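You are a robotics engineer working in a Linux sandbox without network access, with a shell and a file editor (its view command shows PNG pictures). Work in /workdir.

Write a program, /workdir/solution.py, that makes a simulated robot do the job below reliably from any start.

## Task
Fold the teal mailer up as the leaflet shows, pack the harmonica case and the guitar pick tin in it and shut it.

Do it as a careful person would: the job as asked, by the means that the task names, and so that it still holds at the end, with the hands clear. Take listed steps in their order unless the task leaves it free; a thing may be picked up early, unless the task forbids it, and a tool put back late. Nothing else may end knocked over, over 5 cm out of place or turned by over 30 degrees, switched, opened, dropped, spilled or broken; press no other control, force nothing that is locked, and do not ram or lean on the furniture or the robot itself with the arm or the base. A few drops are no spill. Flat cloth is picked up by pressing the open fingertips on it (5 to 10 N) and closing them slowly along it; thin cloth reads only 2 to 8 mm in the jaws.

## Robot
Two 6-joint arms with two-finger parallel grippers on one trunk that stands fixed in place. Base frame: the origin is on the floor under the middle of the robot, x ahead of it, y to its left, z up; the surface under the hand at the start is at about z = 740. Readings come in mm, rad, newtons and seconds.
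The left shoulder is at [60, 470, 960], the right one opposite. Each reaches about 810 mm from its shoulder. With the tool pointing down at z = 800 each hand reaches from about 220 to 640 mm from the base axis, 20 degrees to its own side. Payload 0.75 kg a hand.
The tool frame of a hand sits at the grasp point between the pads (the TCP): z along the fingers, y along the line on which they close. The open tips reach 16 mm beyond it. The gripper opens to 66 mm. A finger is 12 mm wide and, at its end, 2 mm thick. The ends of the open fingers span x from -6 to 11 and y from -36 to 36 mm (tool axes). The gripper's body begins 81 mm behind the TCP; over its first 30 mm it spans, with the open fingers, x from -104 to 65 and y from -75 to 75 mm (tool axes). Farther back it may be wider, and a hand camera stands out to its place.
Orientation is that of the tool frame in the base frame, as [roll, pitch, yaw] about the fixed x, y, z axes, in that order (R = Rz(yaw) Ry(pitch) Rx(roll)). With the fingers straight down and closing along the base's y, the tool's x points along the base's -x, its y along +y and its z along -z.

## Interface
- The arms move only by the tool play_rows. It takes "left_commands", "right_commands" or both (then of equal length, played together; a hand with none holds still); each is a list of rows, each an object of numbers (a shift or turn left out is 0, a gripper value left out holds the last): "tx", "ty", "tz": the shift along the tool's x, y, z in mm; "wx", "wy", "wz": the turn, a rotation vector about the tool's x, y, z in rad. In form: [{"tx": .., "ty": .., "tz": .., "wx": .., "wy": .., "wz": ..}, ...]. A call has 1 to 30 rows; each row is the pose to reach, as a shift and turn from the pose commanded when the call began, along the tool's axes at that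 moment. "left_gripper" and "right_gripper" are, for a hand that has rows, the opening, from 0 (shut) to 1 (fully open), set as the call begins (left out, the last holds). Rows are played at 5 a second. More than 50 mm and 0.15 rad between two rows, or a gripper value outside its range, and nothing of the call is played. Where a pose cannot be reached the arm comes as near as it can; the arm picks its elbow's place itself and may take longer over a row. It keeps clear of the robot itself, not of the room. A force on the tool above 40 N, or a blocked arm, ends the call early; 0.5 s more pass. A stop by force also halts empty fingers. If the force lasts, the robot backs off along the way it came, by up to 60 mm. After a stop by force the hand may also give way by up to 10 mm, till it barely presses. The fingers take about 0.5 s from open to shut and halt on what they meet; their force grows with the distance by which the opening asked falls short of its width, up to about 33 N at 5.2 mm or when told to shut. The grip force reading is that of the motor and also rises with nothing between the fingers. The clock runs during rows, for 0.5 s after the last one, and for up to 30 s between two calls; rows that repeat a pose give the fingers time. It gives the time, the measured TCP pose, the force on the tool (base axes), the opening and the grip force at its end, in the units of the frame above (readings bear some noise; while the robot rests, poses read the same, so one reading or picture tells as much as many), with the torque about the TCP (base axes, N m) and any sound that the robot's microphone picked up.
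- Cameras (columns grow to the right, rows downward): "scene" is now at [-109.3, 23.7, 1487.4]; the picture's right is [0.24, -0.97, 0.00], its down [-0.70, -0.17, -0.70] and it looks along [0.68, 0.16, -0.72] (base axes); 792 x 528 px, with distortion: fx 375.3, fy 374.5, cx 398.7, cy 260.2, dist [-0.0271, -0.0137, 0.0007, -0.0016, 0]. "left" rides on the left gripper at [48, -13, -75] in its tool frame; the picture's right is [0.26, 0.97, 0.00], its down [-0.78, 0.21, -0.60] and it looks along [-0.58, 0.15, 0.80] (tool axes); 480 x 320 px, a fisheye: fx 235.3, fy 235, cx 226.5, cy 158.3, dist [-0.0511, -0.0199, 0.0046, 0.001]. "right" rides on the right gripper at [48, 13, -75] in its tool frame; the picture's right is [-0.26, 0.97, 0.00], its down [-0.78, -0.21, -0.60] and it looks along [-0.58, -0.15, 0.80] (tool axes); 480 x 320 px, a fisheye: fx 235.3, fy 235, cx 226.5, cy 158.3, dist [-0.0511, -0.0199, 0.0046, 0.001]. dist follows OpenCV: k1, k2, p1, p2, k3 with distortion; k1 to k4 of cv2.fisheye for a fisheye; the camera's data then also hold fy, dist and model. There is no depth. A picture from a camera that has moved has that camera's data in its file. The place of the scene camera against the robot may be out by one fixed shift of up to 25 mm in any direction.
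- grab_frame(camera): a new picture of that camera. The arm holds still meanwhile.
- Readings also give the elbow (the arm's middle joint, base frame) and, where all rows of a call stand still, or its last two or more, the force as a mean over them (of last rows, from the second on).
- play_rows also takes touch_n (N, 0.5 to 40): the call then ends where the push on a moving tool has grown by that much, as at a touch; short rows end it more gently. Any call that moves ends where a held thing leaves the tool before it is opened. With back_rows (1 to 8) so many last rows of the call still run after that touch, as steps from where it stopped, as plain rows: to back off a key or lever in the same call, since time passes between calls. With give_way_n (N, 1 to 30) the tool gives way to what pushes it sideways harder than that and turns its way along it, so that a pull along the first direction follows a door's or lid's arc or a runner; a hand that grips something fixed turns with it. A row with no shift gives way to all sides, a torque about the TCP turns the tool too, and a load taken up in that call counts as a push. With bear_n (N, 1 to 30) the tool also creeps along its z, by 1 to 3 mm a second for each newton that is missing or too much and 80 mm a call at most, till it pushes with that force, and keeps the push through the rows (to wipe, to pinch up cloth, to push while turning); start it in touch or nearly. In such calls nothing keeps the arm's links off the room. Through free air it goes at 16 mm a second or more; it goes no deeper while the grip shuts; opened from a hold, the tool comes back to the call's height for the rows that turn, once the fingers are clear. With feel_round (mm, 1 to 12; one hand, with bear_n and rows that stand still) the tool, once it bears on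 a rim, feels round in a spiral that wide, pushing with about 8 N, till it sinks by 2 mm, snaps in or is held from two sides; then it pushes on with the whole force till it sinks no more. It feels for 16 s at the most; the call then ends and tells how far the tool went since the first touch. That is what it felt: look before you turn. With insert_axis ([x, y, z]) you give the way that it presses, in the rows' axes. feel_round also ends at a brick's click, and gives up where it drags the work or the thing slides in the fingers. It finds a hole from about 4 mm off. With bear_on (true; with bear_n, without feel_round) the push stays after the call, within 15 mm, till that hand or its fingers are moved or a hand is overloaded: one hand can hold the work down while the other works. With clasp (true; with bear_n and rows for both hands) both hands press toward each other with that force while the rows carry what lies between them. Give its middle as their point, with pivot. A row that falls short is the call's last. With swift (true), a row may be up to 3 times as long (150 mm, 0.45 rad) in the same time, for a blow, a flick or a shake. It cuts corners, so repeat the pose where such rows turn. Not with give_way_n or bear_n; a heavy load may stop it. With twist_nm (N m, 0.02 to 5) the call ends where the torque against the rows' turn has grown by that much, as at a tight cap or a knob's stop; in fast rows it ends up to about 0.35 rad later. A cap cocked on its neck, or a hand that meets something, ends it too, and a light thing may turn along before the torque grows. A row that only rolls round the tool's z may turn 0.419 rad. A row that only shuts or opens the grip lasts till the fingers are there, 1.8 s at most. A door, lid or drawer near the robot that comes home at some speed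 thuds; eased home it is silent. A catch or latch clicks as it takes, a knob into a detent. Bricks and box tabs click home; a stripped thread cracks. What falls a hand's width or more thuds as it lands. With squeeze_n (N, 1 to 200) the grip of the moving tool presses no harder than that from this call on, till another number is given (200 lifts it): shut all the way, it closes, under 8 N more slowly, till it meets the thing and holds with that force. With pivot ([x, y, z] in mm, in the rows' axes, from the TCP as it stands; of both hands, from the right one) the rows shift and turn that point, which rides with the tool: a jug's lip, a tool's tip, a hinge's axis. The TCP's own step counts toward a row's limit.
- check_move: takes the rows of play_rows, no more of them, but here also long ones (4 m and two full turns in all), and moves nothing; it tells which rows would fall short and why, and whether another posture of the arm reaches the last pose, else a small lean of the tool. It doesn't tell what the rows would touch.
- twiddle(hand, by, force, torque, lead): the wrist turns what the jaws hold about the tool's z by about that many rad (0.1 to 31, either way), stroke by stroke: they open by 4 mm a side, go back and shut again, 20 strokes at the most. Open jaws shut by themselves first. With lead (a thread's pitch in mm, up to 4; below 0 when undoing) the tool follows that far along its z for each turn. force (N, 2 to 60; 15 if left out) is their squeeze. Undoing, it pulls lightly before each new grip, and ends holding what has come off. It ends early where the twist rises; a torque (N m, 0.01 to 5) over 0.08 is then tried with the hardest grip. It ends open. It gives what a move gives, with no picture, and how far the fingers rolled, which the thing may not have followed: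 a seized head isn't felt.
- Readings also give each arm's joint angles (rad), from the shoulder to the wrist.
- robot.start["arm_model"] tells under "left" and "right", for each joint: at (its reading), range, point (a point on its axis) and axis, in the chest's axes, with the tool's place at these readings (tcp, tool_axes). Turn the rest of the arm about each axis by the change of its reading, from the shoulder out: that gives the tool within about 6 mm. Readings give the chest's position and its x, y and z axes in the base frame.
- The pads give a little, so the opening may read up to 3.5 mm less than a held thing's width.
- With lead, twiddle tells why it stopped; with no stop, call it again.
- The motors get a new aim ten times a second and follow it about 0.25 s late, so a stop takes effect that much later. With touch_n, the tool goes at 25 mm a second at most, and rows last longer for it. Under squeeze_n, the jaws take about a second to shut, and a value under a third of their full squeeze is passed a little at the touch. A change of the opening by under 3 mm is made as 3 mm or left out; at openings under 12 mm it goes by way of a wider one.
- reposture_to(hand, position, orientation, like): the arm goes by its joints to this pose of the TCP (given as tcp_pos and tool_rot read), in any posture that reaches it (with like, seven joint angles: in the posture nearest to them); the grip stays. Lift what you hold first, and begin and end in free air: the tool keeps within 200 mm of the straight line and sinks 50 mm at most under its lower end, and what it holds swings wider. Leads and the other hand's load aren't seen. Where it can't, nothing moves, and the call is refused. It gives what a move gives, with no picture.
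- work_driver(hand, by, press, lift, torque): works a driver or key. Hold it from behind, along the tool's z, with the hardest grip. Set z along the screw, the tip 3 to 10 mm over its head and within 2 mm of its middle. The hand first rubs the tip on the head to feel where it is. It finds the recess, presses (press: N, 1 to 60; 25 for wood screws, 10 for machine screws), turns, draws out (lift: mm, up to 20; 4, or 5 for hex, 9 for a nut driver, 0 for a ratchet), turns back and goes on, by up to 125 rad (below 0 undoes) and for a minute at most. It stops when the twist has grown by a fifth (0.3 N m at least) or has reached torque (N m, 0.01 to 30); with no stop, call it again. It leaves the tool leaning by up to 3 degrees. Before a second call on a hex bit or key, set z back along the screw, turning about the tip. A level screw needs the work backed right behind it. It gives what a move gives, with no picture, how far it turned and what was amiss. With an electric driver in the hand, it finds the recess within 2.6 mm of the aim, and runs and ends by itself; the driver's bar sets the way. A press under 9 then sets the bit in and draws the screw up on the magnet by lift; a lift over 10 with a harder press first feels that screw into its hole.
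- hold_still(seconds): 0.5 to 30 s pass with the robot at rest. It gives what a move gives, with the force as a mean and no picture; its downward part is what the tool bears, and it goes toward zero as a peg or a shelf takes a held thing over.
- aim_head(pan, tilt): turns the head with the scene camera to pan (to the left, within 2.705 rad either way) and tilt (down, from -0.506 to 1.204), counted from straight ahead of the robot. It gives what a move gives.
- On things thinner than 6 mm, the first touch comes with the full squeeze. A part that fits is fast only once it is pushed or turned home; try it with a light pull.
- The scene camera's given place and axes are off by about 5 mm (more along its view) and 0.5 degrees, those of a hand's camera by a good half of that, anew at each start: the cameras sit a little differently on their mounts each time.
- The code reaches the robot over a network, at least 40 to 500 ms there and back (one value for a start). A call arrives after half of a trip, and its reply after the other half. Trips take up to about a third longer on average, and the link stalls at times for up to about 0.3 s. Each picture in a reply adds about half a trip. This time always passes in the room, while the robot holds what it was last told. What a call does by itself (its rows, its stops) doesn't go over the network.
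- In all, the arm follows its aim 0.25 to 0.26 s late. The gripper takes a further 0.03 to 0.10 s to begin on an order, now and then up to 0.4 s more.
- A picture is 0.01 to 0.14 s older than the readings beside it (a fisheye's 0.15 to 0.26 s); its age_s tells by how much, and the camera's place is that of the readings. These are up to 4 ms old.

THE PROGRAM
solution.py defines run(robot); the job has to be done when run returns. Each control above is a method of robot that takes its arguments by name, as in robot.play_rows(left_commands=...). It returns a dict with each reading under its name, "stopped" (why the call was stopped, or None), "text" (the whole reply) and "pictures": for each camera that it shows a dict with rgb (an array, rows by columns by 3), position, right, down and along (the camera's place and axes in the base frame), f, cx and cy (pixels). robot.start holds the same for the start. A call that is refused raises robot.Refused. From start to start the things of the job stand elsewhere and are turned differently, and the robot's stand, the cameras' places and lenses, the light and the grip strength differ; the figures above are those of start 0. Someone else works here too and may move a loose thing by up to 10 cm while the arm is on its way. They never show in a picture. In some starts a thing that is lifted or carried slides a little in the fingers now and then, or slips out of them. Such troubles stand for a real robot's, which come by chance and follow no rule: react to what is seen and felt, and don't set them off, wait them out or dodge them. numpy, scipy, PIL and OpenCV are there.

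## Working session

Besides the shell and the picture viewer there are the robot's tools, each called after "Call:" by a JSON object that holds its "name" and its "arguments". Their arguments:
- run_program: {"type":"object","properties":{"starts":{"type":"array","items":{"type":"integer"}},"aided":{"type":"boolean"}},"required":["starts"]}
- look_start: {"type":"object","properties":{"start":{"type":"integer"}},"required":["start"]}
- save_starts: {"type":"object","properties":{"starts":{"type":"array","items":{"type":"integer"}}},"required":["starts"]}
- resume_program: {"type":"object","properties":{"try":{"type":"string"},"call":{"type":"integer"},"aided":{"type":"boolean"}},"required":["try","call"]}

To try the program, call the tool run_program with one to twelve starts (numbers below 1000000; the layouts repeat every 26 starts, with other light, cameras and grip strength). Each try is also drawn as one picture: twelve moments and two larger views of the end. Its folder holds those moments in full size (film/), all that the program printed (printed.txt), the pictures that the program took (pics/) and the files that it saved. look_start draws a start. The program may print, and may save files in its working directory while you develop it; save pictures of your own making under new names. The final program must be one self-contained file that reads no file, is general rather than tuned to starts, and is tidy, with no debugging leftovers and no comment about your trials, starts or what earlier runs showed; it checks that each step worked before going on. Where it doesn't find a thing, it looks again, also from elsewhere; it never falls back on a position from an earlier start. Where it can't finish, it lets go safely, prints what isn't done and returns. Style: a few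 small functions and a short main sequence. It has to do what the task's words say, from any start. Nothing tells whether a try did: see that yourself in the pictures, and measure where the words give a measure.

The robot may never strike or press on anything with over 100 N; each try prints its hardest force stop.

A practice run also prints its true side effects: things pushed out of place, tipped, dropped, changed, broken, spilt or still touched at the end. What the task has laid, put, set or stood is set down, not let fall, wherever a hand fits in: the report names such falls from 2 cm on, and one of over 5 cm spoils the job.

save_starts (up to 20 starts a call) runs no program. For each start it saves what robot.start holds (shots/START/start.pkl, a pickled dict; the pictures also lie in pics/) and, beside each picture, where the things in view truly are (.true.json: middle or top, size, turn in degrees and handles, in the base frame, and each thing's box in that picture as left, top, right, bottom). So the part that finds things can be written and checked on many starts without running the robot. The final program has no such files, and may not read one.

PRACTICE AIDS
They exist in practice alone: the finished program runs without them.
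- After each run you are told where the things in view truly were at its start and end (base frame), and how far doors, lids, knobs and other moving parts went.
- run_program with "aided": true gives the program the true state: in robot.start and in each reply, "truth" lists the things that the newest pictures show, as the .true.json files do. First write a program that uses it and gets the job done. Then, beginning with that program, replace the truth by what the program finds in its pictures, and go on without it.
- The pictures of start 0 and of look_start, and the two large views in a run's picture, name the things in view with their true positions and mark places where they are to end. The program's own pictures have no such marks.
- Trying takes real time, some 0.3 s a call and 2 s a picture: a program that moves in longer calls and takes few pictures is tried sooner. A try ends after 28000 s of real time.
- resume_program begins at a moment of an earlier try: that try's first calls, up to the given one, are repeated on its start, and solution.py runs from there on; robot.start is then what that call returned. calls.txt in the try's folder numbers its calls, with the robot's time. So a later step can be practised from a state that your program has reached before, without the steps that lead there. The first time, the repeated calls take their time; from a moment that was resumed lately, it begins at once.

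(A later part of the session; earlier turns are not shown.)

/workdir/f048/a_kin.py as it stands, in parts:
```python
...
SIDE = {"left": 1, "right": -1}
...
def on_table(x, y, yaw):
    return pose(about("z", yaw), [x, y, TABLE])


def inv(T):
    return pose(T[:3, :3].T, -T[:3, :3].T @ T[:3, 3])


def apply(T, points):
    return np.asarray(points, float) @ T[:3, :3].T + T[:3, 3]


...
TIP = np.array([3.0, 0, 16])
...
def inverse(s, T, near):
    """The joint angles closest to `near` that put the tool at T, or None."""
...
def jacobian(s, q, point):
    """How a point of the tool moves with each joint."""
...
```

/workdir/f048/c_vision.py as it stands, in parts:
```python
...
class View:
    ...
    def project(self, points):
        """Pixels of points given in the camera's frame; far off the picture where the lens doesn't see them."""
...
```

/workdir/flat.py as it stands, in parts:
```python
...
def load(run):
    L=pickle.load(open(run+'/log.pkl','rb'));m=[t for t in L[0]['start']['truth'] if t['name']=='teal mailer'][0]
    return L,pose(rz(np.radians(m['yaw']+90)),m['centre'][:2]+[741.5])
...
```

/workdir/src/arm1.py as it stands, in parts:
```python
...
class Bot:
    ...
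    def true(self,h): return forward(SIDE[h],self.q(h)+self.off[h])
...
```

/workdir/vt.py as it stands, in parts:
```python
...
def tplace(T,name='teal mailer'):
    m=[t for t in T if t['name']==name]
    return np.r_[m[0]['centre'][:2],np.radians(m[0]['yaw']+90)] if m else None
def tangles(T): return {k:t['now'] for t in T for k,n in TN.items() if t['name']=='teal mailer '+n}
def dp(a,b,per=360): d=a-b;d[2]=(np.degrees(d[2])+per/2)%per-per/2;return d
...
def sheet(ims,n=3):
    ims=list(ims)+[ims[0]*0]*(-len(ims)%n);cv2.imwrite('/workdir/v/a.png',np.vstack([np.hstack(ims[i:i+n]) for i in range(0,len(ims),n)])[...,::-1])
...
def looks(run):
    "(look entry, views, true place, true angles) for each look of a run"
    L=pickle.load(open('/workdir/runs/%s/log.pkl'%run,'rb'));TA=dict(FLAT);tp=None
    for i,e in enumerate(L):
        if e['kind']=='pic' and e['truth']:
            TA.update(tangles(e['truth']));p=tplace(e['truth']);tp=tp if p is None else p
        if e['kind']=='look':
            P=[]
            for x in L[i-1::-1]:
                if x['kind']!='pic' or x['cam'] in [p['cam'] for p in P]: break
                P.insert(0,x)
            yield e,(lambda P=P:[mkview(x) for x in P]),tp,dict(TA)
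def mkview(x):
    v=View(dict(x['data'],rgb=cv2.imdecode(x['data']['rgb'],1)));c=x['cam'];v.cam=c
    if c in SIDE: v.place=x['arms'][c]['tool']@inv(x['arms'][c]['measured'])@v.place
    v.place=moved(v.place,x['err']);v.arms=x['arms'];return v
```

```bash
cd /workdir && for s in 4 1; do ./tr 049_start$s 'tuck the flap' | head -50; done
```

```text
== 049_start4 t=1020
 972 tuck_flap:20 r -63,214,141 lag -1,0,-1 F 2,-0,-1 w0.0 [-4,-1,-0] 
 974 tuck_flap:20 r -23,118,91 lag -1,0,-1 F -2,1,1 w0.0 [-4,-1,-0] 
 976 tuck_flap:20 r -20,83,78 lag 0,-0,-1 F -3,1,2 w0.0 [-4,-1,-0] 
 977 tuck_flap:20 r -18,82,70 lag -2,1,-3 F -3,3,4 w0.0 [-4,-1,-0] 
 979 tuck_flap:20 r -18,82,69 lag -0,0,1 F 1,2,16 w0.0 [-4,-1,-0] 
 979 tuck flap in 381 -8 4 e5,0,1 | 
 983 tuck_flap:22 l -4,-36,235 lag -0,-1,1 F -3,5,-2 w65.9 [-5,-0,-1] 
 984 tuck_flap:23 l 2,-46,196 lag 1,1,-2 F 1,-1,1 w65.9 [-5,-0,-1] 
 988 tuck_flap:24 l -6,-39,123 lag -14,-6,1 F -1,-1,4 w65.9 [-6,-0,-1] lw 86 LI 31 rw 86 FL 113
 990 tuck_flap:25 l -5,-35,123 lag -25,-10,-3 F 4,-7,2 w44.4 [-6,-0,-1] FL 121
 992 tuck_flap:26 l 6,-38,106 lag -25,-7,-6 F -2,5,5 w44.5 [-6,-0,-1] FL 136
 994 tuck_flap:27 l 6,-38,105 lag -24,-7,-6 F 3,-2,9 w45.1 [-6,-0,-1] 
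 995 tuck_flap:27 l -10,-39,97 lag -9,-6,3 F 2,1,2 w44.8 [-6,-0,-1] LI 52 FL 126
 996 tuck_flap:27 l -19,-43,96 lag -0,-2,4 F 2,4,1 w44.7 [-6,-0,-1] LI 56 FL 118
 999 tuck_flap:28 l -41,-48,75 lag 15,3,6 F 1,1,3 w47.5 [-6,-0,-1] LI 76 FL 101
 1001 tuck_flap:29 l -34,-40,81 lag 2,-5,7 F -2,4,1 w47.0 [-6,-0,-1] LI 80
 1003 tuck_flap:30 l -43,-43,79 lag 0,-2,6 F 3,-6,-1 w65.9 [-6,-0,-1] 
 1006 tuck_flap:31 l -45,-42,62 lag -3,-3,-3 F -5,10,20 w65.7 [-6,-0,-1] lw 89 LI 92 FL 88
 1008 tuck_flap:32 l -45,-42,62 lag -3,-3,-3 F -6,12,24 w65.8 [-6,-0,-1] 
 1010 tuck_flap:34 l -44,-44,62 lag -3,-1,-3 F -0,1,5 w65.9 [-6,-0,-1] 
 1011 tuck_flap:35 l -57,-18,123 lag -2,-0,-0 F 3,-5,-2 w65.9 [-6,-0,-1] 
 1014 tuck_flap:36 l -35,235,141 lag -1,0,-1 F 3,-1,-2 w65.9 [-6,-0,-1] 
 1016 tuck_flap:37 r -18,80,69 lag -0,1,1 F -3,2,1 w0.0 [-5,1,-1] 
 1017 tuck_flap:37 r -22,115,90 lag 1,2,2 F 3,-2,-4 w0.0 [-14,-40,-1] tilt 8 rw 89
 1019 tuck_flap:37 r -64,213,139 lag -0,0,1 F 4,-1,-4 w0.0 [ -46,-170,-5] tilt 24 
 1020 tuck_flap:37 r -64,215,139 lag 0,-2,1 F 2,-2,-3 w65.5 [ -44,-174,-7] tilt 1 ri 90 rt 89
1020 tuck flap in 341 -178 -3 e4,4,-0 | 
 !! 1020 MISHAP press the lid shut: Mishap("the left hand can't reach [ 306,-174,868]")
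 !! 1020 MISHAP press the lid shut: Mishap("the left hand can't reach [ 306,-174,868]")
 !! 1020 MISHAP press the lid shut: Mishap("the left hand can't reach [ 306,-174,868]")
== 049_start1 t=1165
 1045 tuck_flap:20 r -52,226,141 lag 1,1,-1 F -1,-1,-0 w0.0 [ 1,-1,-1] 
 1047 tuck_flap:20 r -23,119,90 lag -0,-0,0 F -2,2,1 w0.0 [ 1,-1,-1] 
 1049 tuck_flap:20 r -19,83,76 lag -1,0,1 F -2,2,2 w0.0 [ 1,-1,-1] 
 1050 tuck_flap:20 r -18,82,70 lag -2,1,-3 F -3,2,4 w0.0 [ 1,-1,-1] 
 1052 tuck_flap:20 r -20,80,68 lag 2,2,1 F 3,-1,15 w0.0 [ 1,-1,-1] 
1052 tuck flap in 386 -0 -1 e-1,1,1 | 
 1056 tuck_flap:22 l 2,-38,238 lag 0,0,-1 F -4,6,-2 w66.0 [ 1,-1,-1] 
 1058 tuck_flap:23 l 6,-46,196 lag 2,1,-1 F -1,-1,1 w66.0 [ 1,-1,-1] 
 1062 tuck_flap:24 l -6,-34,118 lag -15,-11,5 F 1,-1,3 w66.0 [ 1,-1,-1] FL 61
 1064 tuck_flap:25 l 2,-28,122 lag -32,-17,-2 F 2,-1,2 w45.6 [-6,2,3] rw 72 lw 69
 1066 tuck_flap:25 [-7,2,3] FL 59
 1069 tuck_flap:26 l 13,-28,107 lag -31,-17,-8 F -3,9,12 w48.0 [-7,2,3] rw 68 LI 16 FL 83
 1070 tuck_flap:27 l 11,-29,107 lag -30,-16,-7 F 3,9,17 w48.4 [-7,2,3] 
 1072 tuck_flap:27 l 9,-30,106 lag -27,-15,-7 F 7,12,16 w49.6 [-6,2,3] 
 1074 tuck_flap:27 l 8,-30,106 lag -27,-15,-7 F 7,14,18 w49.9 [-6,1,3] 
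 1076 tuck_flap:28 l 6,-30,105 lag 0,0,0 F -2,1,3 w48.0 r -26,76,68 lag 0,-0,0 F 1,0,0 w0.0 [-8,2,1] rw 73 LI 19
 !! 1076 MISHAP tuck the flap in: Mishap('stopped in row 5 (left hand): the arm was blocked; the commanded pose is now the measured one')
 1078 l 6,-29,105 lag 0,-0,-0 F -2,3,1 w55.8 [-8,2,1] FL 87
 1080 l -31,3,176 lag 0,1,4 F 2,-4,-1 w55.8 [-8,2,1] FL 61
 1083 l -62,222,142 lag 1,2,-2 F 4,-1,-2 w55.8 [-9,4,1] 
 1085 l -62,223,142 lag 1,1,-2 F 1,-2,-2 w66.0 [-9,4,1] 
 1086 [-9,4,1] 
 1088 r -27,114,89 lag -1,-2,2 F 2,-2,-2 w0.0 [-11,-2,1] rw 68
 1090 r -51,224,141 lag -0,1,-1 F 3,-1,-2 w0.0 [-11,-2,1] 
 1092 r -52,224,142 lag 1,1,-2 F -1,-0,-0 w66.0 [-11,-2,1] 
1092 tuck flap in 375 -1 -0 e-0,1,-0 | 
 1097 tuck_flap:20 r -44,223,142 lag 1,1,-2 F -0,0,1 w0.0 [ 0,-1,0] 
 1099 tuck_flap:20 r -24,118,91 lag 1,0,-0 F -2,2,2 w0.0 [ 0,-1,0] 
 1101 tuck_flap:20 r -21,84,78 lag 1,-1,-1 F -2,2,1 w0.0 [ 2,-1,0] rw 72
 1102 tuck_flap:20 r -20,82,70 lag -0,1,-3 F -2,3,3 w0.0 [ 2,-1,1] rw 68
 1104 tuck_flap:20 r -20,81,68 lag -0,1,1 F 1,2,17 w0.0 [ 2,-1,1] 
1104 tuck flap in 376 -1 1 e-1,1,-0 | 
 1109 tuck_flap:22 l 7,-37,239 lag -1,-0,-0 F -3,5,-1 w66.0 [ 1,-1,0] 
 1110 tuck_flap:23 l 12,-45,197 lag 1,-0,0 F -1,-1,2 w66.0 [ 1,-1,0] 
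 1114 tuck_flap:24 l -2,-33,120 lag -18,-12,4 F -1,0,1 w66.0 [ 1,-1,0] 
 1116 tuck_flap:25 l 4,-28,121 lag -33,-17,-0 F 7,-7,-0 w46.8 [-4,2,2] 
 1118 tuck_flap:26 l 15,-29,109 lag -33,-16,-8 F -5,12,11 w47.7 [-4,2,2] FL 83
 1120 tuck_flap:27 l 14,-30,107 lag -32,-15,-7 F 2,9,16 w48.4 [-4,2,2] 
 1122 tuck_flap:27 l 9,-31,106 lag -27,-14,-6 F 5,13,16 w50.2 [-4,2,2] 
 1124 tuck_flap:27 l 8,-31,106 lag -27,-14,-6 F 6,16,15 w50.5 [-4,1,2] 
 1126 tuck_flap:28 l 10,-28,107 lag 0,0,0 F -1,4,-0 w47.7 r -27,78,69 lag 0,-0,0 F -0,-0,2 w0.0 [-6,3,2] 
 !! 1126 MISHAP tuck the flap in: Mishap('stopped in row 4 (left hand): the arm was blocked; the commanded pose is now the measured one')
 1127 l 6,-30,106 lag 3,2,0 F -1,2,1 w55.8 [-5,3,2] 
 1129 l -27,2,180 lag 2,3,3 F 2,-5,-2 w55.8 [-5,3,2] FL 61
 1132 l -44,226,142 lag 0,1,-2 F 4,-1,-1 w55.8 [-6,4,2] 
 1134 l -44,227,141 lag 0,-0,-1 F 2,-2,-2 w65.7 [-6,4,2] 
 1136 [-5,4,2] 
 1137 r -29,115,87 lag -2,-2,4 F 3,-3,-5 w0.0 [-17,-38,2] tilt 8 
 1139 r -50,223,140 lag 1,1,0 F 4,-1,-3 w0.0 [ -50,-168,1] tilt 27 
```

```bash
cd /workdir && cat > t15.py <<'E'
"t15 RUN_startK step-prefix [n] : scene crops of the traced step"
from vt import *
L=pickle.load(open('runs/%s/log.pkl'%sys.argv[1],'rb'));ims=[];n=int(sys.argv[3]) if len(sys.argv)>3 else 12;k0=int(sys.argv[4]) if len(sys.argv)>4 else 0
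for i,e in enumerate(L):
    if e['kind']=='pic' and e['cam']=='scene' and e['step'].startswith(sys.argv[2]):
        v=mkview(e);z=3;im=cv2.resize(v.lens['rgb'],None,fx=z,fy=z,interpolation=cv2.INTER_CUBIC)
        c=v.project(apply(inv(v.place)@on_table(*e['place']),[0,0,90]))*z;x,y=(c-[200,170]).astype(int);im=im[y:y+340,x:x+400].copy()
        cv2.putText(im,'%.0f %s'%(e['t'],L[i-1].get('where','')),(3,14),0,.5,(255,255,0),1);ims.append(im)
sheet(ims[k0:k0+n],4)
E
python3 t15.py 049_start4 'tuck the flap' 12 7
```

```text
(no output)
```

View /workdir/v/a.png

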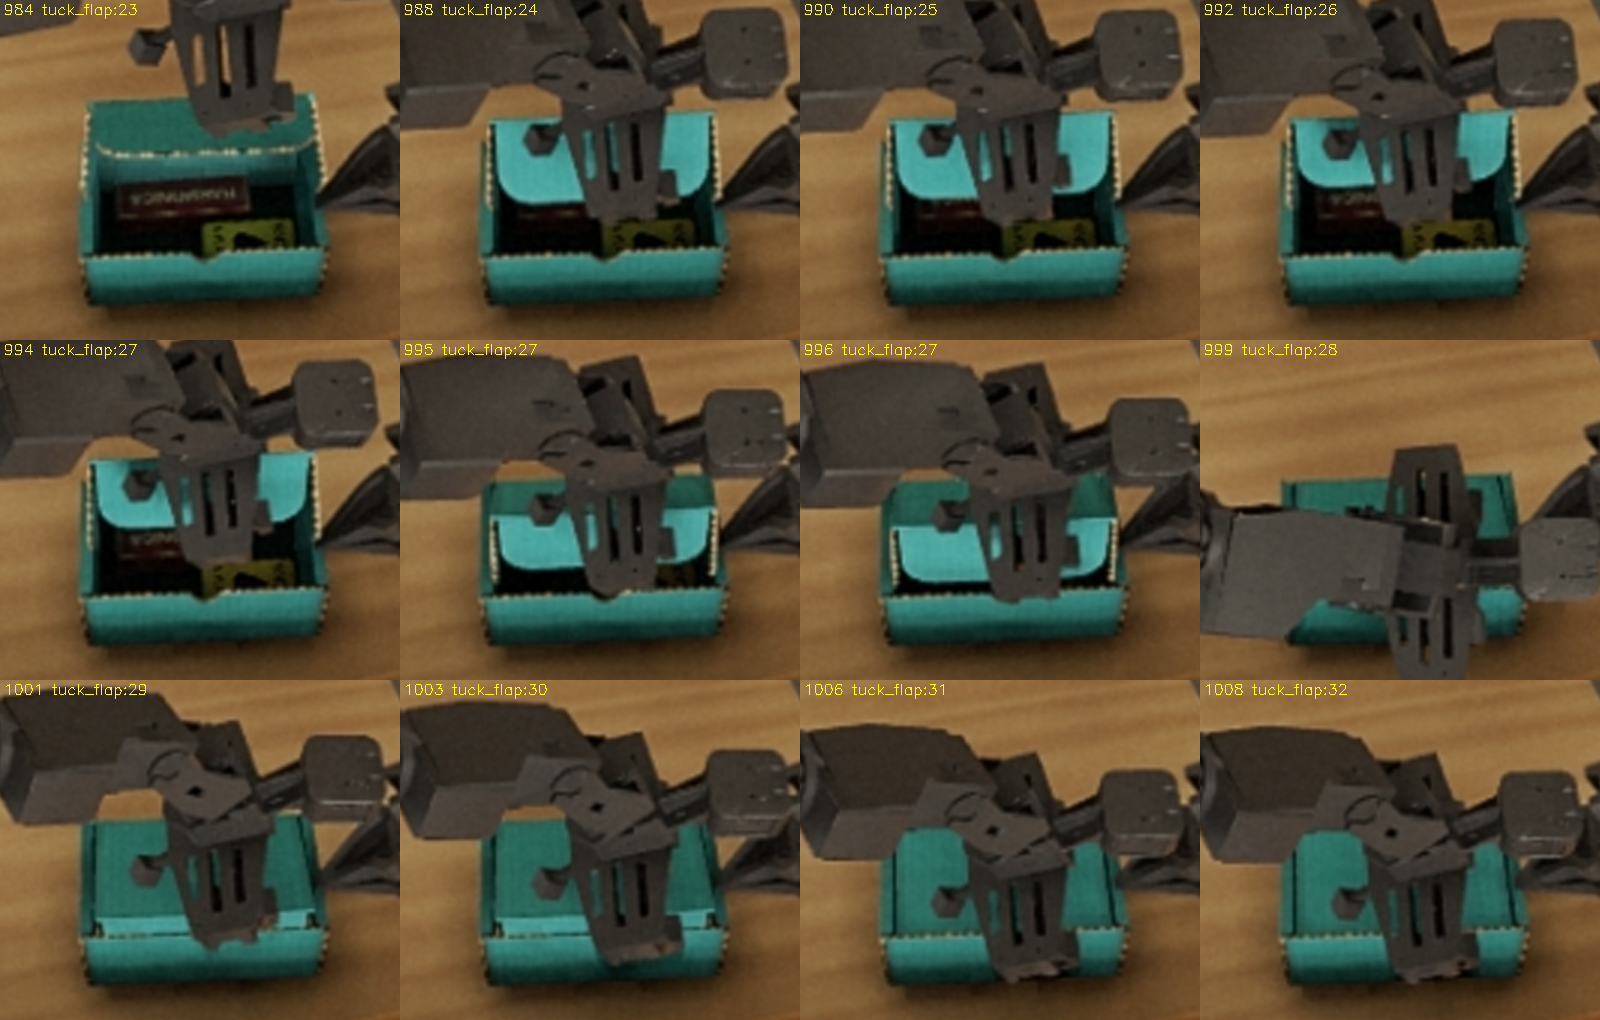

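```bash
cd /workdir && python3 t15.py 049_start1 'tuck the flap' 8 5; for s in 2 3 8 17 21 6; do ./tr 049_start$s 'tuck the flap' 'tuck_flap:2[3-6]' | head -5; done; ./tr 049_start1 'tuck the wings'
```

```text
== 049_start2 t=1039
 !! 152 MISHAP fold the back wall: Mishap('the back stands at -1 degrees')
 962 tuck_flap:23 l 8,-45,195 lag 0,0,-0 F 1,-0,2 w65.5 [-1,2,-1] 
 966 tuck_flap:24 l -3,-33,118 lag -16,-12,7 F 0,-0,2 w65.5 [-1,2,-1] 
 967 tuck_flap:25 l 1,-28,118 lag -30,-17,3 F 6,-6,-1 w46.0 [-7,4,3] lw 75
== 049_start3 t=1248
 1110 tuck_flap:23 l 4,-45,195 lag 1,0,-2 F 1,-1,1 w66.0 [-9,-3,-1] 
 1114 tuck_flap:24 l -5,-34,118 lag -16,-11,5 F -0,-0,2 w66.0 [-9,-3,-1] FL 62
 1116 tuck_flap:25 l 1,-29,122 lag -32,-16,-3 F 6,-6,-0 w47.4 [-16,-0,2] lw 69 LI 19 rw 72 FL 65
 1119 tuck_flap:26 l 13,-30,110 lag -32,-15,-12 F -4,10,13 w47.4 [-16,-0,2] LI 16 FL 81
== 049_start8 t=1054
 972 tuck_flap:23 l 11,-46,197 lag 0,1,-1 F 1,-1,2 w65.6 [ 4,1,-0] 
 976 tuck_flap:24 l -2,-34,121 lag -16,-11,5 F 1,-2,2 w65.6 [ 4,1,-0] lw 68
 977 tuck_flap:25 l 2,-28,121 lag -29,-17,2 F 6,-5,-2 w46.0 [-1,2,2] 
 980 tuck_flap:26 l 12,-31,109 lag -28,-14,-7 F -3,7,9 w47.2 [-1,2,2] rw 67 LI 16 FL 79
== 049_start17 t=1076
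 !! 812 MISHAP pack the pick tin: Mishap("the guitar pick tin isn't in the fingers")
 1002 tuck_flap:23 l 10,-45,196 lag 0,0,-1 F -1,-1,1 w65.9 [1,3,0] 
 1006 tuck_flap:24 l -3,-34,121 lag -15,-11,5 F 0,-2,1 w65.9 [1,3,0] FL 62
 1008 tuck_flap:25 l 1,-30,123 lag -28,-15,-0 F 9,-9,-1 w45.9 [-4,6,3] FL 58
== 049_start21 t=1308
 !! 65 MISHAP move the harmonica case aside: Mishap('stopped in row 12 (left hand): the held thing left the tool; the commanded pose is now the measured one')
 !! 523 REFUSED reposture_to it found no way there; nothing moved
 1262 tuck_flap:23 l 8,-46,196 lag 1,1,-0 F -1,-1,2 w66.0 [ 3,-0,0] 
 1266 tuck_flap:24 l -4,-32,121 lag -16,-13,4 F -0,-1,3 w66.0 [ 3,-0,0] rw 72 FL 60
== 049_start6 t=994
 !! 176 MISHAP fold the back wall: Mishap("the mailer doesn't slide")
 964 tuck_flap:23 l 4,-45,194 lag 2,0,-1 F 0,-1,2 w65.9 [1,1,1] 
 967 tuck_flap:24 l -7,-38,122 lag -11,-7,3 F -0,-2,4 w65.9 [1,1,1] lw 86 LI 31 FL 114 rw 86
 968 tuck_flap:25 l -7,-34,121 lag -20,-11,1 F 4,-7,1 w46.8 [1,1,1] FL 120
== 049_start1 t=1165 [ 0,-2,0] 
1001 tuck wings in 398 -1 -1 e-1,1,-0 | 
 1004 tuck_wings:13 l -72,225,140 lag -0,-1,0 F 2,-1,-2 w52.1 r -63,225,142 lag -0,1,-2 F -2,1,1 w51.8 [ 1,-1,0] 
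 1007 tuck_wings:14 l 71,128,143 lag 1,1,0 F -5,2,2 w52.1 [ 1,-1,0] 
 1010 tuck_wings:14 r 72,130,142 lag 0,-1,1 F -4,1,2 w51.8 [ 1,-1,0] 
 1012 tuck_wings:15 l 52,89,141 lag 0,-0,2 F 6,-1,-4 w52.1 r 52,88,142 lag 1,0,0 F 5,-2,-4 w51.8 [ 1,-1,0] 
 1015 tuck_wings:17 l 39,54,143 lag 5,7,-1 F -5,4,2 w52.1 r 38,53,142 lag 6,8,0 F -3,4,2 w52.1 [-2,-1,0] rw 114 lw 114
 1017 tuck_wings:18 l 30,54,143 lag 6,10,-1 F 5,-2,0 w36.6 r 29,54,141 lag 8,10,1 F 5,-2,-0 w36.3 [-5,-1,-1] rw 118 lw 119
 1021 tuck_wings:19 l -28,55,96 lag 9,9,-1 F 4,-1,-3 w35.6 r -29,54,96 lag 10,10,-1 F 4,-1,-0 w36.3 [-9,-1,-1] LI 55
 1028 tuck_wings:20 [-9,-1,-1] 
 1030 tuck_wings:21 l -16,79,103 lag 1,0,-1 F -0,-1,-3 w35.6 r -15,80,102 lag 0,-1,0 F 5,-1,-3 w36.0 [-10,-0,0] rw 88 lw 88 LI 45
 1033 tuck_wings:22 l 7,83,128 lag 2,-1,1 F -3,1,0 w35.6 r 8,82,127 lag 1,-1,2 F -3,2,2 w36.0 [-11,-0,-1] rw 80 lw 80 LI 21
 1034 tuck_wings:24 l 35,146,143 lag -0,-1,0 F -0,-1,-3 w35.6 r 37,145,142 lag -2,-0,0 F 1,-0,-3 w36.0 [-11,-0,-1] 
 1037 tuck_wings:25 l -72,225,140 lag -1,-1,0 F 3,-1,-2 w35.6 [-11,-0,-1] 
 1039 tuck_wings:25 r -64,225,140 lag 0,1,-0 F 4,-1,-0 w36.0 [-11,-0,-1] 
 1041 tuck_wings:25 l -73,226,140 lag 0,-1,-0 F 4,-1,-2 w66.0 r -64,225,141 lag 1,1,-1 F 0,1,-1 w66.0 [-11,-0,-1] 
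1041 tuck wings in 386 0 -1 e-1,1,1 | 
 !! 1076 MISHAP tuck the flap in: Mishap('stopped in row 5 (left hand): the arm was blocked; the commanded pose is now the measured one')
 !! 1126 MISHAP tuck the flap in: Mishap('stopped in row 4 (left hand): the arm was blocked; the commanded pose is now the measured one')
 !! 1157 MISHAP tuck the flap in: Mishap("the left hand can't reach [ 357,-211,994]")
```

View /workdir/v/a.png

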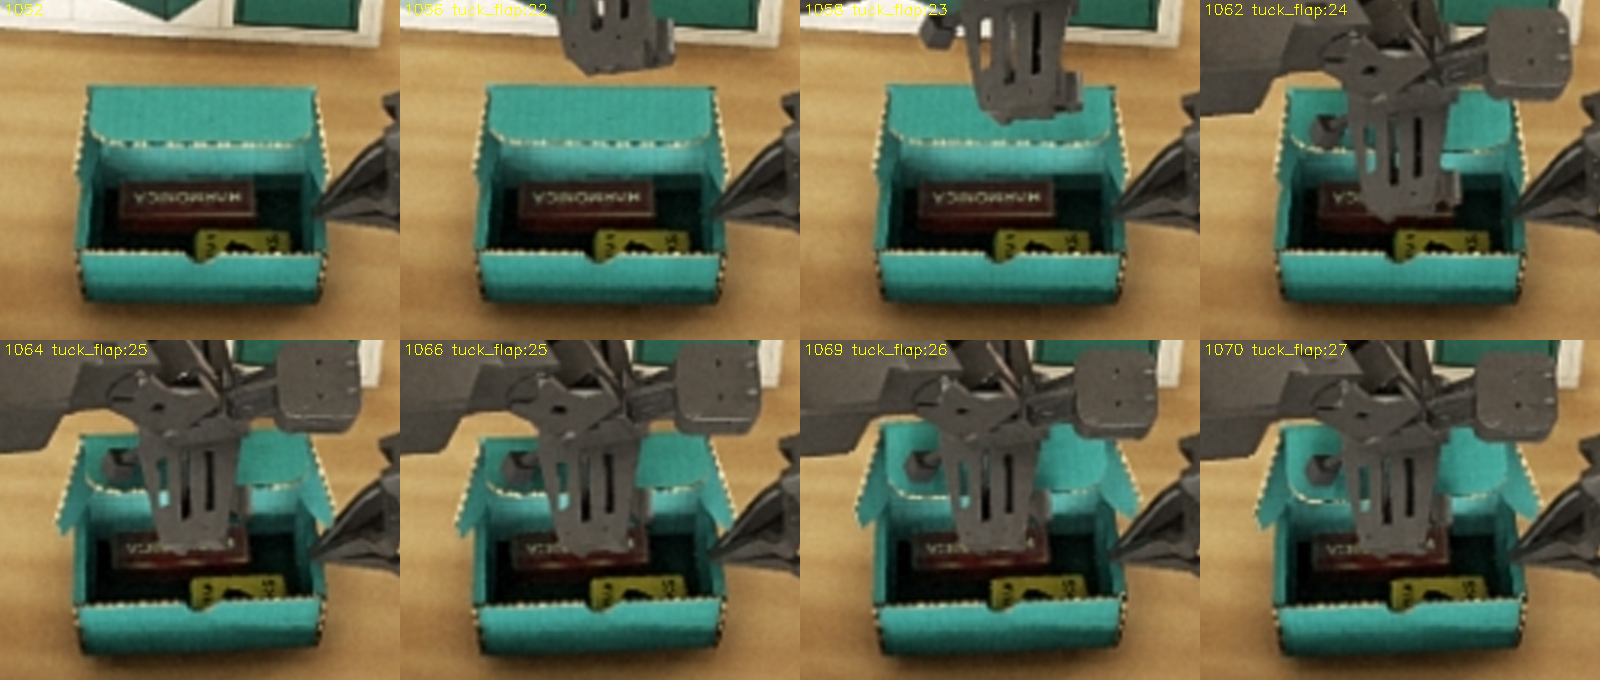

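```bash
cd /workdir && cat > t16.py <<'E'
"t16 RUN step : pushes, lags, truth in detail"
from vt import *
for r in sorted(glob.glob('runs/%s'%(sys.argv[1] if '_' in sys.argv[1] else sys.argv[1]+'*'))):
  L=pickle.load(open(r+'/log.pkl','rb'));h=sys.argv[3] if len(sys.argv)>3 else 'left';print('\n==',r,end='')
  for i,e in enumerate(L):
    if not e.get('step','').startswith(sys.argv[2]): continue
    B=on_table(*e['place'])
    if e['kind']=='move':
        a=e['arms'][h];print('\n%.0f %-13s'%(e['t'],e['where']),apply(inv(B)@a['tool'],TIP).round(),'lag',((apply(a['aim'],TIP)-apply(a['tool'],TIP))@B[:3,:3]).round(),'push',a['push']@B[:3,:3],'w%.0f'%a['width'],end=' ')
    elif e['kind']=='pic' and e['truth'] and e['cam']=='scene':
        A=tangles(e['truth']);p=tplace(e['truth']);print('|',None if p is None else dp(p,e['place']).round(),*['%s %.1f'%(k[0]+k[-1],A[k]) for k in('lid','flap','left wing','right wing','back','front') if k in A],end='')
E
python3 t16.py 049_start4 'tuck the flap' | sed -n 8,26p; python3 t16.py 049_start6 'tuck the flap' | sed -n 8,30p; ls runs/049_start4; tail -5 runs/049_start4/printed.txt
```

```text
983 tuck_flap:22  [ -4. -36. 235.] lag [-0. -1.  1.] push [0. 0. 0.] w66 | [-5. -0. -1.] ld 24.5 fp 52.5 lg 82.8 rg 82.2 bk 91.0 ft 89.6
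984 tuck_flap:23  [  2. -46. 196.] lag [ 1.  1. -2.] push [0. 0. 0.] w66 | [-5. -0. -1.] ld 24.4 fp 52.5 lg 82.8 rg 82.2 bk 90.9 ft 89.6
988 tuck_flap:24  [ -6. -39. 123.] lag [-14.  -6.   1.] push [ 3.6  0.  -3.4] w66 | [-6. -0. -1.] ld 31.3 fp 113.1 lg 86.5 rg 86.2 bk 90.9 ft 89.6
990 tuck_flap:25  [ -5. -35. 123.] lag [-25. -10.  -3.] push [ 3.6  0.  -3.4] w44 | [-6. -0. -1.] ld 31.9 fp 120.9 lg 86.5 rg 86.4 bk 90.4 ft 89.6
992 tuck_flap:26  [  6. -38. 106.] lag [-25.  -7.  -6.] push [ 3.9  0.  -2.2] w44 | [-6. -0. -1.] ld 31.8 fp 136.5 lg 86.5 rg 86.3 bk 90.4 ft 89.6
994 tuck_flap:27  [  6. -38. 105.] lag [-24.  -7.  -6.] push [-2.1  4.9 -1.4] w45 | [-6. -0. -1.] ld 31.9 fp 135.3 lg 86.5 rg 86.5 bk 90.5 ft 89.6
995 tuck_flap:27  [-10. -39.  97.] lag [-9. -6.  3.] push [-6.3  7.7 -0.2] w45 | [-6. -0. -1.] ld 52.1 fp 125.6 lg 88.3 rg 88.4 bk 91.2 ft 89.6
996 tuck_flap:27  [-19. -43.  96.] lag [-0. -2.  4.] push [-6.9  7.1  1.4] w45 | [-6. -0. -1.] ld 56.0 fp 118.2 lg 88.4 rg 88.4 bk 91.2 ft 89.6
999 tuck_flap:28  [-41. -48.  75.] lag [15.  3.  6.] push [-7.6  7.1 -0.1] w48 | [-6. -0. -1.] ld 76.1 fp 100.9 lg 88.8 rg 88.4 bk 91.2 ft 89.6
1001 tuck_flap:29  [-34. -40.  81.] lag [ 2. -5.  7.] push [ 0.  0. -4.] w47 | [-6. -0. -1.] ld 79.9 fp 98.4 lg 88.9 rg 88.4 bk 91.2 ft 89.6
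1003 tuck_flap:30  [-43. -43.  79.] lag [ 0. -2.  6.] push [ 0.  0. -4.] w66 | [-6. -0. -1.] ld 79.9 fp 98.4 lg 88.9 rg 88.4 bk 91.2 ft 89.6
1006 tuck_flap:31  [-45. -42.  62.] lag [-3. -3. -3.] push [ 0.  0. -8.] w66 | [-6. -0. -1.] ld 91.5 fp 88.1 lg 89.1 rg 88.4 bk 91.1 ft 89.3
1008 tuck_flap:32  [-45. -42.  62.] lag [-3. -3. -3.] push [  0.   0. -14.] w66 | [-6. -0. -1.] ld 91.5 fp 88.1 lg 89.1 rg 88.4 bk 91.1 ft 89.3
1010 tuck_flap:34  [-44. -44.  62.] lag [-3. -1. -3.] push [0. 0. 0.] w66 | [-6. -0. -1.] ld 91.5 fp 88.1 lg 89.1 rg 88.5 bk 91.0 ft 89.4
1011 tuck_flap:35  [-57. -18. 123.] lag [-2. -0. -0.] push [0. 0. 0.] w66 | [-6. -0. -1.] ld 91.5 fp 88.1 lg 89.1 rg 88.5 bk 91.0 ft 89.4
1014 tuck_flap:36  [-35. 235. 141.] lag [-1.  0. -1.] push [0. 0. 0.] w66 | [-6. -0. -1.] ld 91.5 fp 88.1 lg 89.1 rg 88.5 bk 91.0 ft 89.4
1016 tuck_flap:37  [-35. 235. 141.] lag [-1.  0. -1.] push [0. 0. 0.] w66 | [-5.  1. -1.] ld 91.4 fp 88.2 lg 89.1 rg 88.4 bk 91.0 ft 89.4
1017 tuck_flap:37  [-35. 235. 141.] lag [-1.  0. -1.] push [0. 0. 0.] w66 | [-14. -40.  -1.] ld 91.4 fp 88.2 lg 89.1 rg 89.1 bk 91.0 ft 89.4
1019 tuck_flap:37  [-35. 235. 141.] lag [-1.  0. -1.] push [0. 0. 0.] w66 | [ -46. -170.   -5.] ld 91.4 fp 88.2 lg 88.6 rg 89.1 bk 91.0 ft 89.4
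962 tuck_flap:22  [ -1. -37. 236.] lag [ 0. -0. -0.] push [0. 0. 0.] w66 | [1. 1. 1.] ld 21.3 fp 58.4 lg 80.3 rg 80.6 bk 91.0 ft 89.5
964 tuck_flap:23  [  4. -45. 194.] lag [ 2.  0. -1.] push [0. 0. 0.] w66 | [1. 1. 1.] ld 21.3 fp 58.4 lg 80.2 rg 80.6 bk 91.0 ft 89.5
967 tuck_flap:24  [ -7. -38. 122.] lag [-11.  -7.   3.] push [ 3.6  0.  -3.5] w66 | [1. 1. 1.] ld 31.3 fp 114.5 lg 86.5 rg 86.3 bk 90.9 ft 89.5
968 tuck_flap:25  [ -7. -34. 121.] lag [-20. -11.   1.] push [ 3.6  0.  -3.5] w47 | [1. 1. 1.] ld 31.7 fp 120.3 lg 86.4 rg 86.4 bk 90.4 ft 89.5
970 tuck_flap:26  [  4. -35. 103.] lag [-21. -10.  -2.] push [ 3.9 -0.  -2.3] w47 | [1. 1. 1.] ld 31.9 fp 134.2 lg 86.5 rg 86.4 bk 90.3 ft 89.5
971 tuck_flap:27  [  3. -36. 103.] lag [-20.  -9.  -2.] push [-0.2  1.6 -1.5] w47 | [1. 1. 1.] ld 31.9 fp 133.5 lg 86.5 rg 86.5 bk 90.3 ft 89.5
972 tuck_flap:27  [  2. -35. 103.] lag [-19. -10.  -2.] push [-4.5  3.8 -0.3] w48 | [1. 1. 1.] ld 31.8 fp 132.6 lg 86.5 rg 86.6 bk 90.6 ft 89.5
974 tuck_flap:27  [  1. -36. 103.] lag [-18.  -9.  -2.] push [-7.9  4.5  0.1] w48 | [1. 1. 1.] ld 31.5 fp 132.4 lg 86.6 rg 86.9 bk 91.2 ft 89.5
975 tuck_flap:28  [-49. -54.  90.] lag [25.  9. -9.] push [-8.7  4.5 -1.3] w45 | [1. 1. 1.] ld 68.6 fp 104.3 lg 88.6 rg 88.5 bk 91.2 ft 89.3
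977 tuck_flap:28  [-53. -53.  72.] lag [29.  8. 10.] push [-8.7  4.5 -1.3] w45 | [1. 1. 1.] ld 78.9 fp 99.0 lg 88.8 rg 88.5 bk 91.2 ft 89.3
979 tuck_flap:29  [-33. -42.  80.] lag [ 2. -3.  9.] push [ 0.  0. -4.] w45 | [1. 1. 1.] ld 82.0 fp 96.8 lg 88.9 rg 88.5 bk 91.1 ft 89.3
980 tuck_flap:30  [-42. -40.  76.] lag [ 1. -5. 10.] push [ 0.  0. -4.] w66 | [1. 1. 1.] ld 81.9 fp 96.8 lg 88.9 rg 88.5 bk 91.1 ft 89.3
983 tuck_flap:31  [-43. -38.  61.] lag [-3. -7. -1.] push [ 0.  0. -8.] w66 | [1. 1. 1.] ld 91.5 fp 88.1 lg 89.1 rg 88.6 bk 91.1 ft 89.3
985 tuck_flap:32  [-43. -38.  61.] lag [-3. -7. -1.] push [  0.   0. -14.] w66 | [1. 1. 1.] ld 91.5 fp 88.1 lg 89.1 rg 88.6 bk 91.1 ft 89.3
986 tuck_flap:34  [-42. -41.  61.] lag [-4. -4. -1.] push [0. 0. 0.] w66 | [1. 1. 1.] ld 91.5 fp 88.1 lg 89.1 rg 88.6 bk 91.0 ft 89.3
987 tuck_flap:35  [-58. -18. 120.] lag [ 0. -1.  4.] push [0. 0. 0.] w66 | [1. 1. 1.] ld 91.5 fp 88.1 lg 89.1 rg 88.6 bk 91.0 ft 89.3
989 tuck_flap:36  [-47. 227. 142.] lag [-1.  0. -2.] push [0. 0. 0.] w66 | [1. 1. 1.] ld 91.4 fp 88.2 lg 89.1 rg 88.6 bk 91.0 ft 89.4
990 tuck_flap:37  [-47. 227. 142.] lag [-1.  0. -2.] push [0. 0. 0.] w66 | [1. 1. 1.] ld 91.4 fp 88.2 lg 89.1 rg 88.7 bk 91.0 ft 89.4
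992 tuck_flap:37  [-47. 227. 142.] lag [-1.  0. -2.] push [0. 0. 0.] w66 | [-10. -41.   1.] ld 91.4 fp 88.2 lg 89.1 rg 89.1 bk 91.0 ft 89.4
993 tuck_flap:37  [-47. 227. 142.] lag [-1.  0. -2.] push [0. 0. 0.] w66 | [ -49. -175.   -1.] ld 91.4 fp 88.2 lg 89.1 rg 89.1 bk 91.0 ft 89.4
994 tuck_flap:37  [-47. 227. 142.] lag [-1.  0. -2.] push [0. 0. 0.] w66 | [ -50. -177.   -5.] ld 91.4 fp 88.2 lg 89.0 rg 89.1 bk 91.1 ft 89.3| [ -50. -177.   -5.] ld 91.4 fp 88.2 lg 89.0 rg 89.1 bk 91.1 ft 89.3calls.txt
film
film.png
log.pkl
pics
printed.txt
solution.py
press the lid shut: the left hand can't reach [ 306. -174.  868.]
press the lid shut: the left hand can't reach [ 306. -174.  868.]
press the lid shut: the left hand can't reach [ 306. -174.  868.]
Not done: press the lid shut
```

```bash
cd /workdir
cat > t17.py <<'E'
from vt import *
K=np.array([55, 290, 230, 60, 110, 20]) * 1e3
for r in sorted(glob.glob('runs/049*')):
  L=pickle.load(open(r+'/log.pkl','rb'));o=[]
  for i,e in enumerate(L):
    if e['kind']=='move' and e['where'] in sys.argv[1:]:
        s=''
        for h,a in e['arms'].items():
            J=jacobian(SIDE[h],a['joints'],TIP);q=inverse(SIDE[h],a['aim'],a['joints']);r0=np.linalg.norm(J[:,0])
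            s+=' %5.1f(%.1f z%.0f)'%((a['push']@J[:,0]+K[0]*(q-a['joints'])[0])/r0,-np.dot(e['reply'][h+'_contact_force'],J[:,0])/r0,e['reply'][h+'_contact_force'][2])
        o.append(e['step'][:6]+s)
  print(r[9:],*o[-3:],sep=' | ')
E
python3 t17.py slide:20;python3 t17.py tuck_wings:18 tuck_wings:19 tuck_wings:21; python3 -c "import mujoco" ; nproc; python3 -c "
import json;print([t for t in json.load(open('shots/0/pics/000_scene.true.json'))][:3] if 1 else 0)" 2>&1 | cut -c1-900
```

```text
start1
start17
start2
start21
start3
start4
start6
start8
start1 | tuck t   0.4(1.8 z0)  -0.0(2.6 z-0) | tuck t   1.0(2.8 z-3)   0.5(2.3 z-0) | tuck t  -0.1(-0.5 z-3)   0.0(2.8 z-3)
start17 | tuck t   0.4(3.3 z0)   0.4(3.2 z-4) | tuck t   1.0(2.4 z0)   0.7(3.0 z-2) | tuck t   0.2(-0.1 z-2)  -0.0(0.7 z-2)
start2 | tuck t   0.4(2.6 z-4)   0.0(3.1 z-4) | tuck t   0.5(2.6 z1)   1.0(2.2 z-2) | tuck t   0.0(1.4 z-4)   0.1(0.3 z-2)
start21 | tuck t   0.4(3.8 z-4)   0.0(1.7 z-4) | tuck t   1.0(3.2 z-1)   0.4(3.0 z-2) | tuck t   0.0(1.2 z-4)  -0.2(1.4 z-3)
start3 | tuck t   0.4(3.1 z-1)   0.3(2.5 z-3) | tuck t   0.9(2.7 z1)   0.3(1.8 z-2) | tuck t   0.0(1.3 z-3)  -0.0(0.9 z-3)
start4 | tuck t   0.5(2.7 z-3)   0.5(2.6 z-5) | tuck t   0.7(2.4 z-2)   0.4(1.7 z-2) | tuck t  -0.0(0.2 z-3)  -0.2(-0.1 z-1)
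start6 | tuck t   0.4(3.7 z-3)   0.3(1.9 z-4) | tuck t   0.8(2.3 z-2)   0.7(2.7 z-0) | tuck t  -0.4(0.8 z-3)  -0.0(-0.6 z-3)
start8 | tuck t   0.5(2.7 z-4)   0.4(2.9 z-5) | tuck t   0.7(3.0 z0)   0.8(2.7 z0) | tuck t   0.2(2.0 z-3)   0.1(0.3 z-2)
2
['time_s', 'things']
```

```bash
cd /workdir && python3 t17.py slide:19;  python3 t17.py slide:20 | head -2; ./tr 049_start1 'seat the' | cut -c1-190; ./tr 049_start6 'fold the back' 'slide:(19|2[0-3])|fold back' | cut -c1-170 | head -30
```

```text
start1
start17
start2
start21
start3
start4
start6
start8
start1
start17
== 049_start1 t=1165
 730 slide:10 l -114,209,140 lag -0,-1,-0 F 1,-1,-2 w0.0 r -72,240,141 lag -0,0,-1 F -1,1,-0 w0.0
 731 slide:12 l 1,78,128 lag -1,-1,-0 F -3,1,1 w0.0
 733 slide:12 r -0,77,127 lag 0,-0,1 F -2,2,1 w0.0
 734 slide:13 l -0,77,78 lag 0,0,-1 F -2,0,2 w0.0 r -0,76,77 lag 0,1,0 F -1,2,3 w0.0
 735 slide:14 l 1,76,70 lag -1,1,-3 F -2,2,2 w0.0 r 0,75,70 lag -0,2,-3 F -3,2,5 w0.0
 736 slide:15 l 1,75,70 lag -1,2,-3 F -2,1,9 w0.0 r 0,74,70 lag -0,3,-3 F -3,3,10 w0.0
 739 slide:18 l 1,75,68 lag -0,-0,2 F 2,-2,16 w0.0 r 0,74,69 lag -0,0,2 F -0,-0,18 w0.0
 741 slide:21 l -32,65,68 lag 1,-0,1 F 3,-0,1 w0.0 r -20,84,69 lag 2,0,2 F 4,-3,1 w0.0
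 742 slide:25 l -1,75,69 lag 2,-0,1 F -0,-1,-1 w0.0 r -3,74,70 lag 3,1,1 F 2,-1,-3 w0.0
 744 slide:26 l -11,124,102 lag -0,1,0 F 3,-1,-3 w0.0 r -10,122,102 lag -2,1,0 F 3,-2,-3 w0.0
 745 slide:27 l -67,225,141 lag -1,0,-1 F 3,-2,-2 w0.0
 747 slide:27 r -68,224,141 lag 0,1,-1 F 4,-1,-2 w0.0
 749 slide:27 l -67,227,140 lag -1,-2,0 F 3,-2,-1 w66.0 r -69,224,141 lag 1,1,-1 F -1,-1,-0 w65.7 [-1,-1,-1] li 86 lt 94 ri 86 rt 94
 749 seat side walls 396 1 -1 e-1,2,0 | 
 !! 1076 MISHAP tuck the flap in: Mishap('stopped in row 5 (left hand): the arm was blocked; the commanded pose is now the measured one')
 !! 1126 MISHAP tuck the flap in: Mishap('stopped in row 4 (left hand): the arm was blocked; the commanded pose is now the measured one')
 !! 1157 MISHAP tuck the flap in: Mishap("the left hand can't reach [ 357,-211,994]")
== 049_start6 t=994 [3,0,1] 
 72 slide:21 l 15,39,4 lag -0,-1,-1 F 0,9,12 w0.0 r -206,82,-0 lag 3,1,3 F 4,-1,-2 w0.0
 83 fold back wall 452 16 23 e-3,-1,-1 | 
 97 slide:21 l 6,117,4 lag 1,-2,-0 F -3,7,13 w0.0 r -168,60,-0 lag 5,3,3 F -1,2,4 w0.0
 107 fold back wall 452 7 19 e-3,-0,-1 | 
 120 slide:21 l -1,123,4 lag 2,-0,-0 F -1,5,9 w0.0 r -161,65,-0 lag 6,3,3 F -0,3,4 w0.0
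 131 fold back wall 439 4 13 e-3,-1,-0 | 
 144 slide:21 l 1,124,4 lag -0,-0,-0 F -1,5,9 w0.0 r -137,86,-0 lag 3,-1,3 F 0,2,3 w0.0
 154 fold back wall 437 0 11 e-3,-1,-1 | 
 166 slide:21 l -2,126,4 lag 1,-0,-0 F 2,-1,1 w0.0 r -122,93,2 lag -6,-6,0 F 2,4,11 w0.0
 176 fold back wall 419 -1 4 e-3,-1,-1 | 
 !! 176 MISHAP fold the back wall: Mishap("the mailer doesn't slide")
 176 fold back wall 419 -1 4 e-3,-1,-1 | 
 188 fold back wall 420 0 4 e-3,-1,-0 | 
 202 fold back wall 421 -0 2 e-4,1,-0 | 
 233 fold back wall 420 0 4 e-3,0,-0 | 
 247 fold back wall 421 1 3 e-3,-1,-1 | 
 276 fold back wall 421 1 4 e-2,-1,-0 | 
 !! 994 MISHAP press the lid shut: Mishap("the left hand can't reach [ 298,-171,870]")
 !! 994 MISHAP press the lid shut: Mishap("the left hand can't reach [ 298,-171,870]")
 !! 994 MISHAP press the lid shut: Mishap("the left hand can't reach [ 297,-171,857]")
```

```bash
cd /workdir && python3 t17.py slide:21; ./tr 049_start6 'fold the back' 'slide|fold back' | cut -c1-170 | head -16
```

```text
start1 | fold t  -0.7(-0.6 z10)  -2.7(-3.2 z14) | fold t  -1.4(0.4 z12)  -2.4(-2.4 z15) | seat t   1.6(2.2 z1)   0.6(1.6 z1)
start17 | fold t   0.4(1.2 z1)   0.6(0.5 z12) | fold t   1.5(2.5 z2)  -1.8(-1.4 z11) | seat t   1.5(1.7 z1)   0.2(1.8 z1)
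start2 | fold t   1.6(1.2 z1)  -1.5(-2.0 z9) | fold t  -1.2(-0.9 z9)  -2.1(-2.3 z11) | seat t   0.7(1.0 z2)   0.6(0.6 z-0)
start21 | fold t  -0.8(-2.1 z10)   1.3(1.4 z2) | fold t   1.3(1.9 z1)  -0.4(-0.4 z2) | seat t   0.8(1.8 z1)   0.6(1.4 z-0)
start3 | fold t  -2.3(-2.9 z15)   0.2(0.7 z3) | fold t  -2.6(-4.4 z12)  -1.4(-1.5 z7) | seat t   1.3(2.5 z2)   1.3(1.8 z1)
start4 | fold t   2.2(2.6 z12)  -1.5(-1.9 z2) | seat t   0.9(1.6 z-1)  -0.0(0.3 z2)
start6 | fold t   1.3(1.7 z9)   1.1(1.6 z3) | fold t   1.2(0.9 z1)   3.8(4.9 z11) | seat t   1.2(2.4 z1)   1.0(1.3 z1)
start8 | fold t   1.8(2.2 z2)  -1.6(-1.9 z2) | fold t  -1.5(-1.6 z11)  -2.1(-2.9 z12) | seat t   1.0(1.8 z0)   0.6(0.8 z2)
== 049_start6 t=994 [3,0,1] 
 60 slide:10 l 19,166,140 lag 0,0,-0 F 1,-2,-2 w0.0 r -279,171,142 lag 0,0,-2 F 2,-0,-2 w0.0
 62 slide:12 l -0,125,62 lag 0,-0,1 F 1,3,1 w0.0
 64 slide:12 r -88,107,60 lag 3,1,3 F -4,1,1 w0.0
 65 slide:13 l -2,126,13 lag 2,-1,-1 F 1,-1,2 w0.0 r -86,108,10 lag 1,0,2 F 0,-0,1 w0.0
 66 slide:14 l 0,126,4 lag -0,-1,-2 F -0,7,12 w0.0 r -85,109,3 lag 0,-1,-1 F -5,2,4 w0.0
 67 slide:15 l 1,126,3 lag -1,-1,-1 F -1,8,19 w0.0 r -83,109,2 lag -2,-1,-0 F -0,-0,11 w0.0
 68 slide:18 l 1,126,3 lag -0,-0,-0 F -1,6,14 w0.0 r -84,109,2 lag 0,-0,-0 F -5,0,11 w0.0
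 72 slide:21 l 15,39,4 lag -0,-1,-1 F 0,9,12 w0.0 r -206,82,-0 lag 3,1,3 F 4,-1,-2 w0.0
 73 slide:24 r -89,112,-0 lag 5,-2,3 F 3,-2,-2 w0.0
 74 slide:24 r -88,111,0 lag 4,-2,2 F -1,0,-1 w0.0
 75 slide:24 r -85,109,1 lag 2,-0,1 F -1,0,-2 w0.0
 76 slide:25 l 1,125,5 lag -0,1,-1 F -1,2,5 w0.0 r -84,109,3 lag 1,0,-0 F 0,-1,-3 w0.0
 77 slide:26 l -14,138,59 lag 0,-0,1 F 2,-3,-3 w0.0 r -82,120,62 lag -0,2,-1 F 2,-3,-2 w0.0
 80 slide:27 l -82,224,141 lag -0,1,-1 F 3,-1,-2 w0.0
 82 slide:27 r -81,225,141 lag -1,0,-1 F 4,-1,-2 w0.0
```

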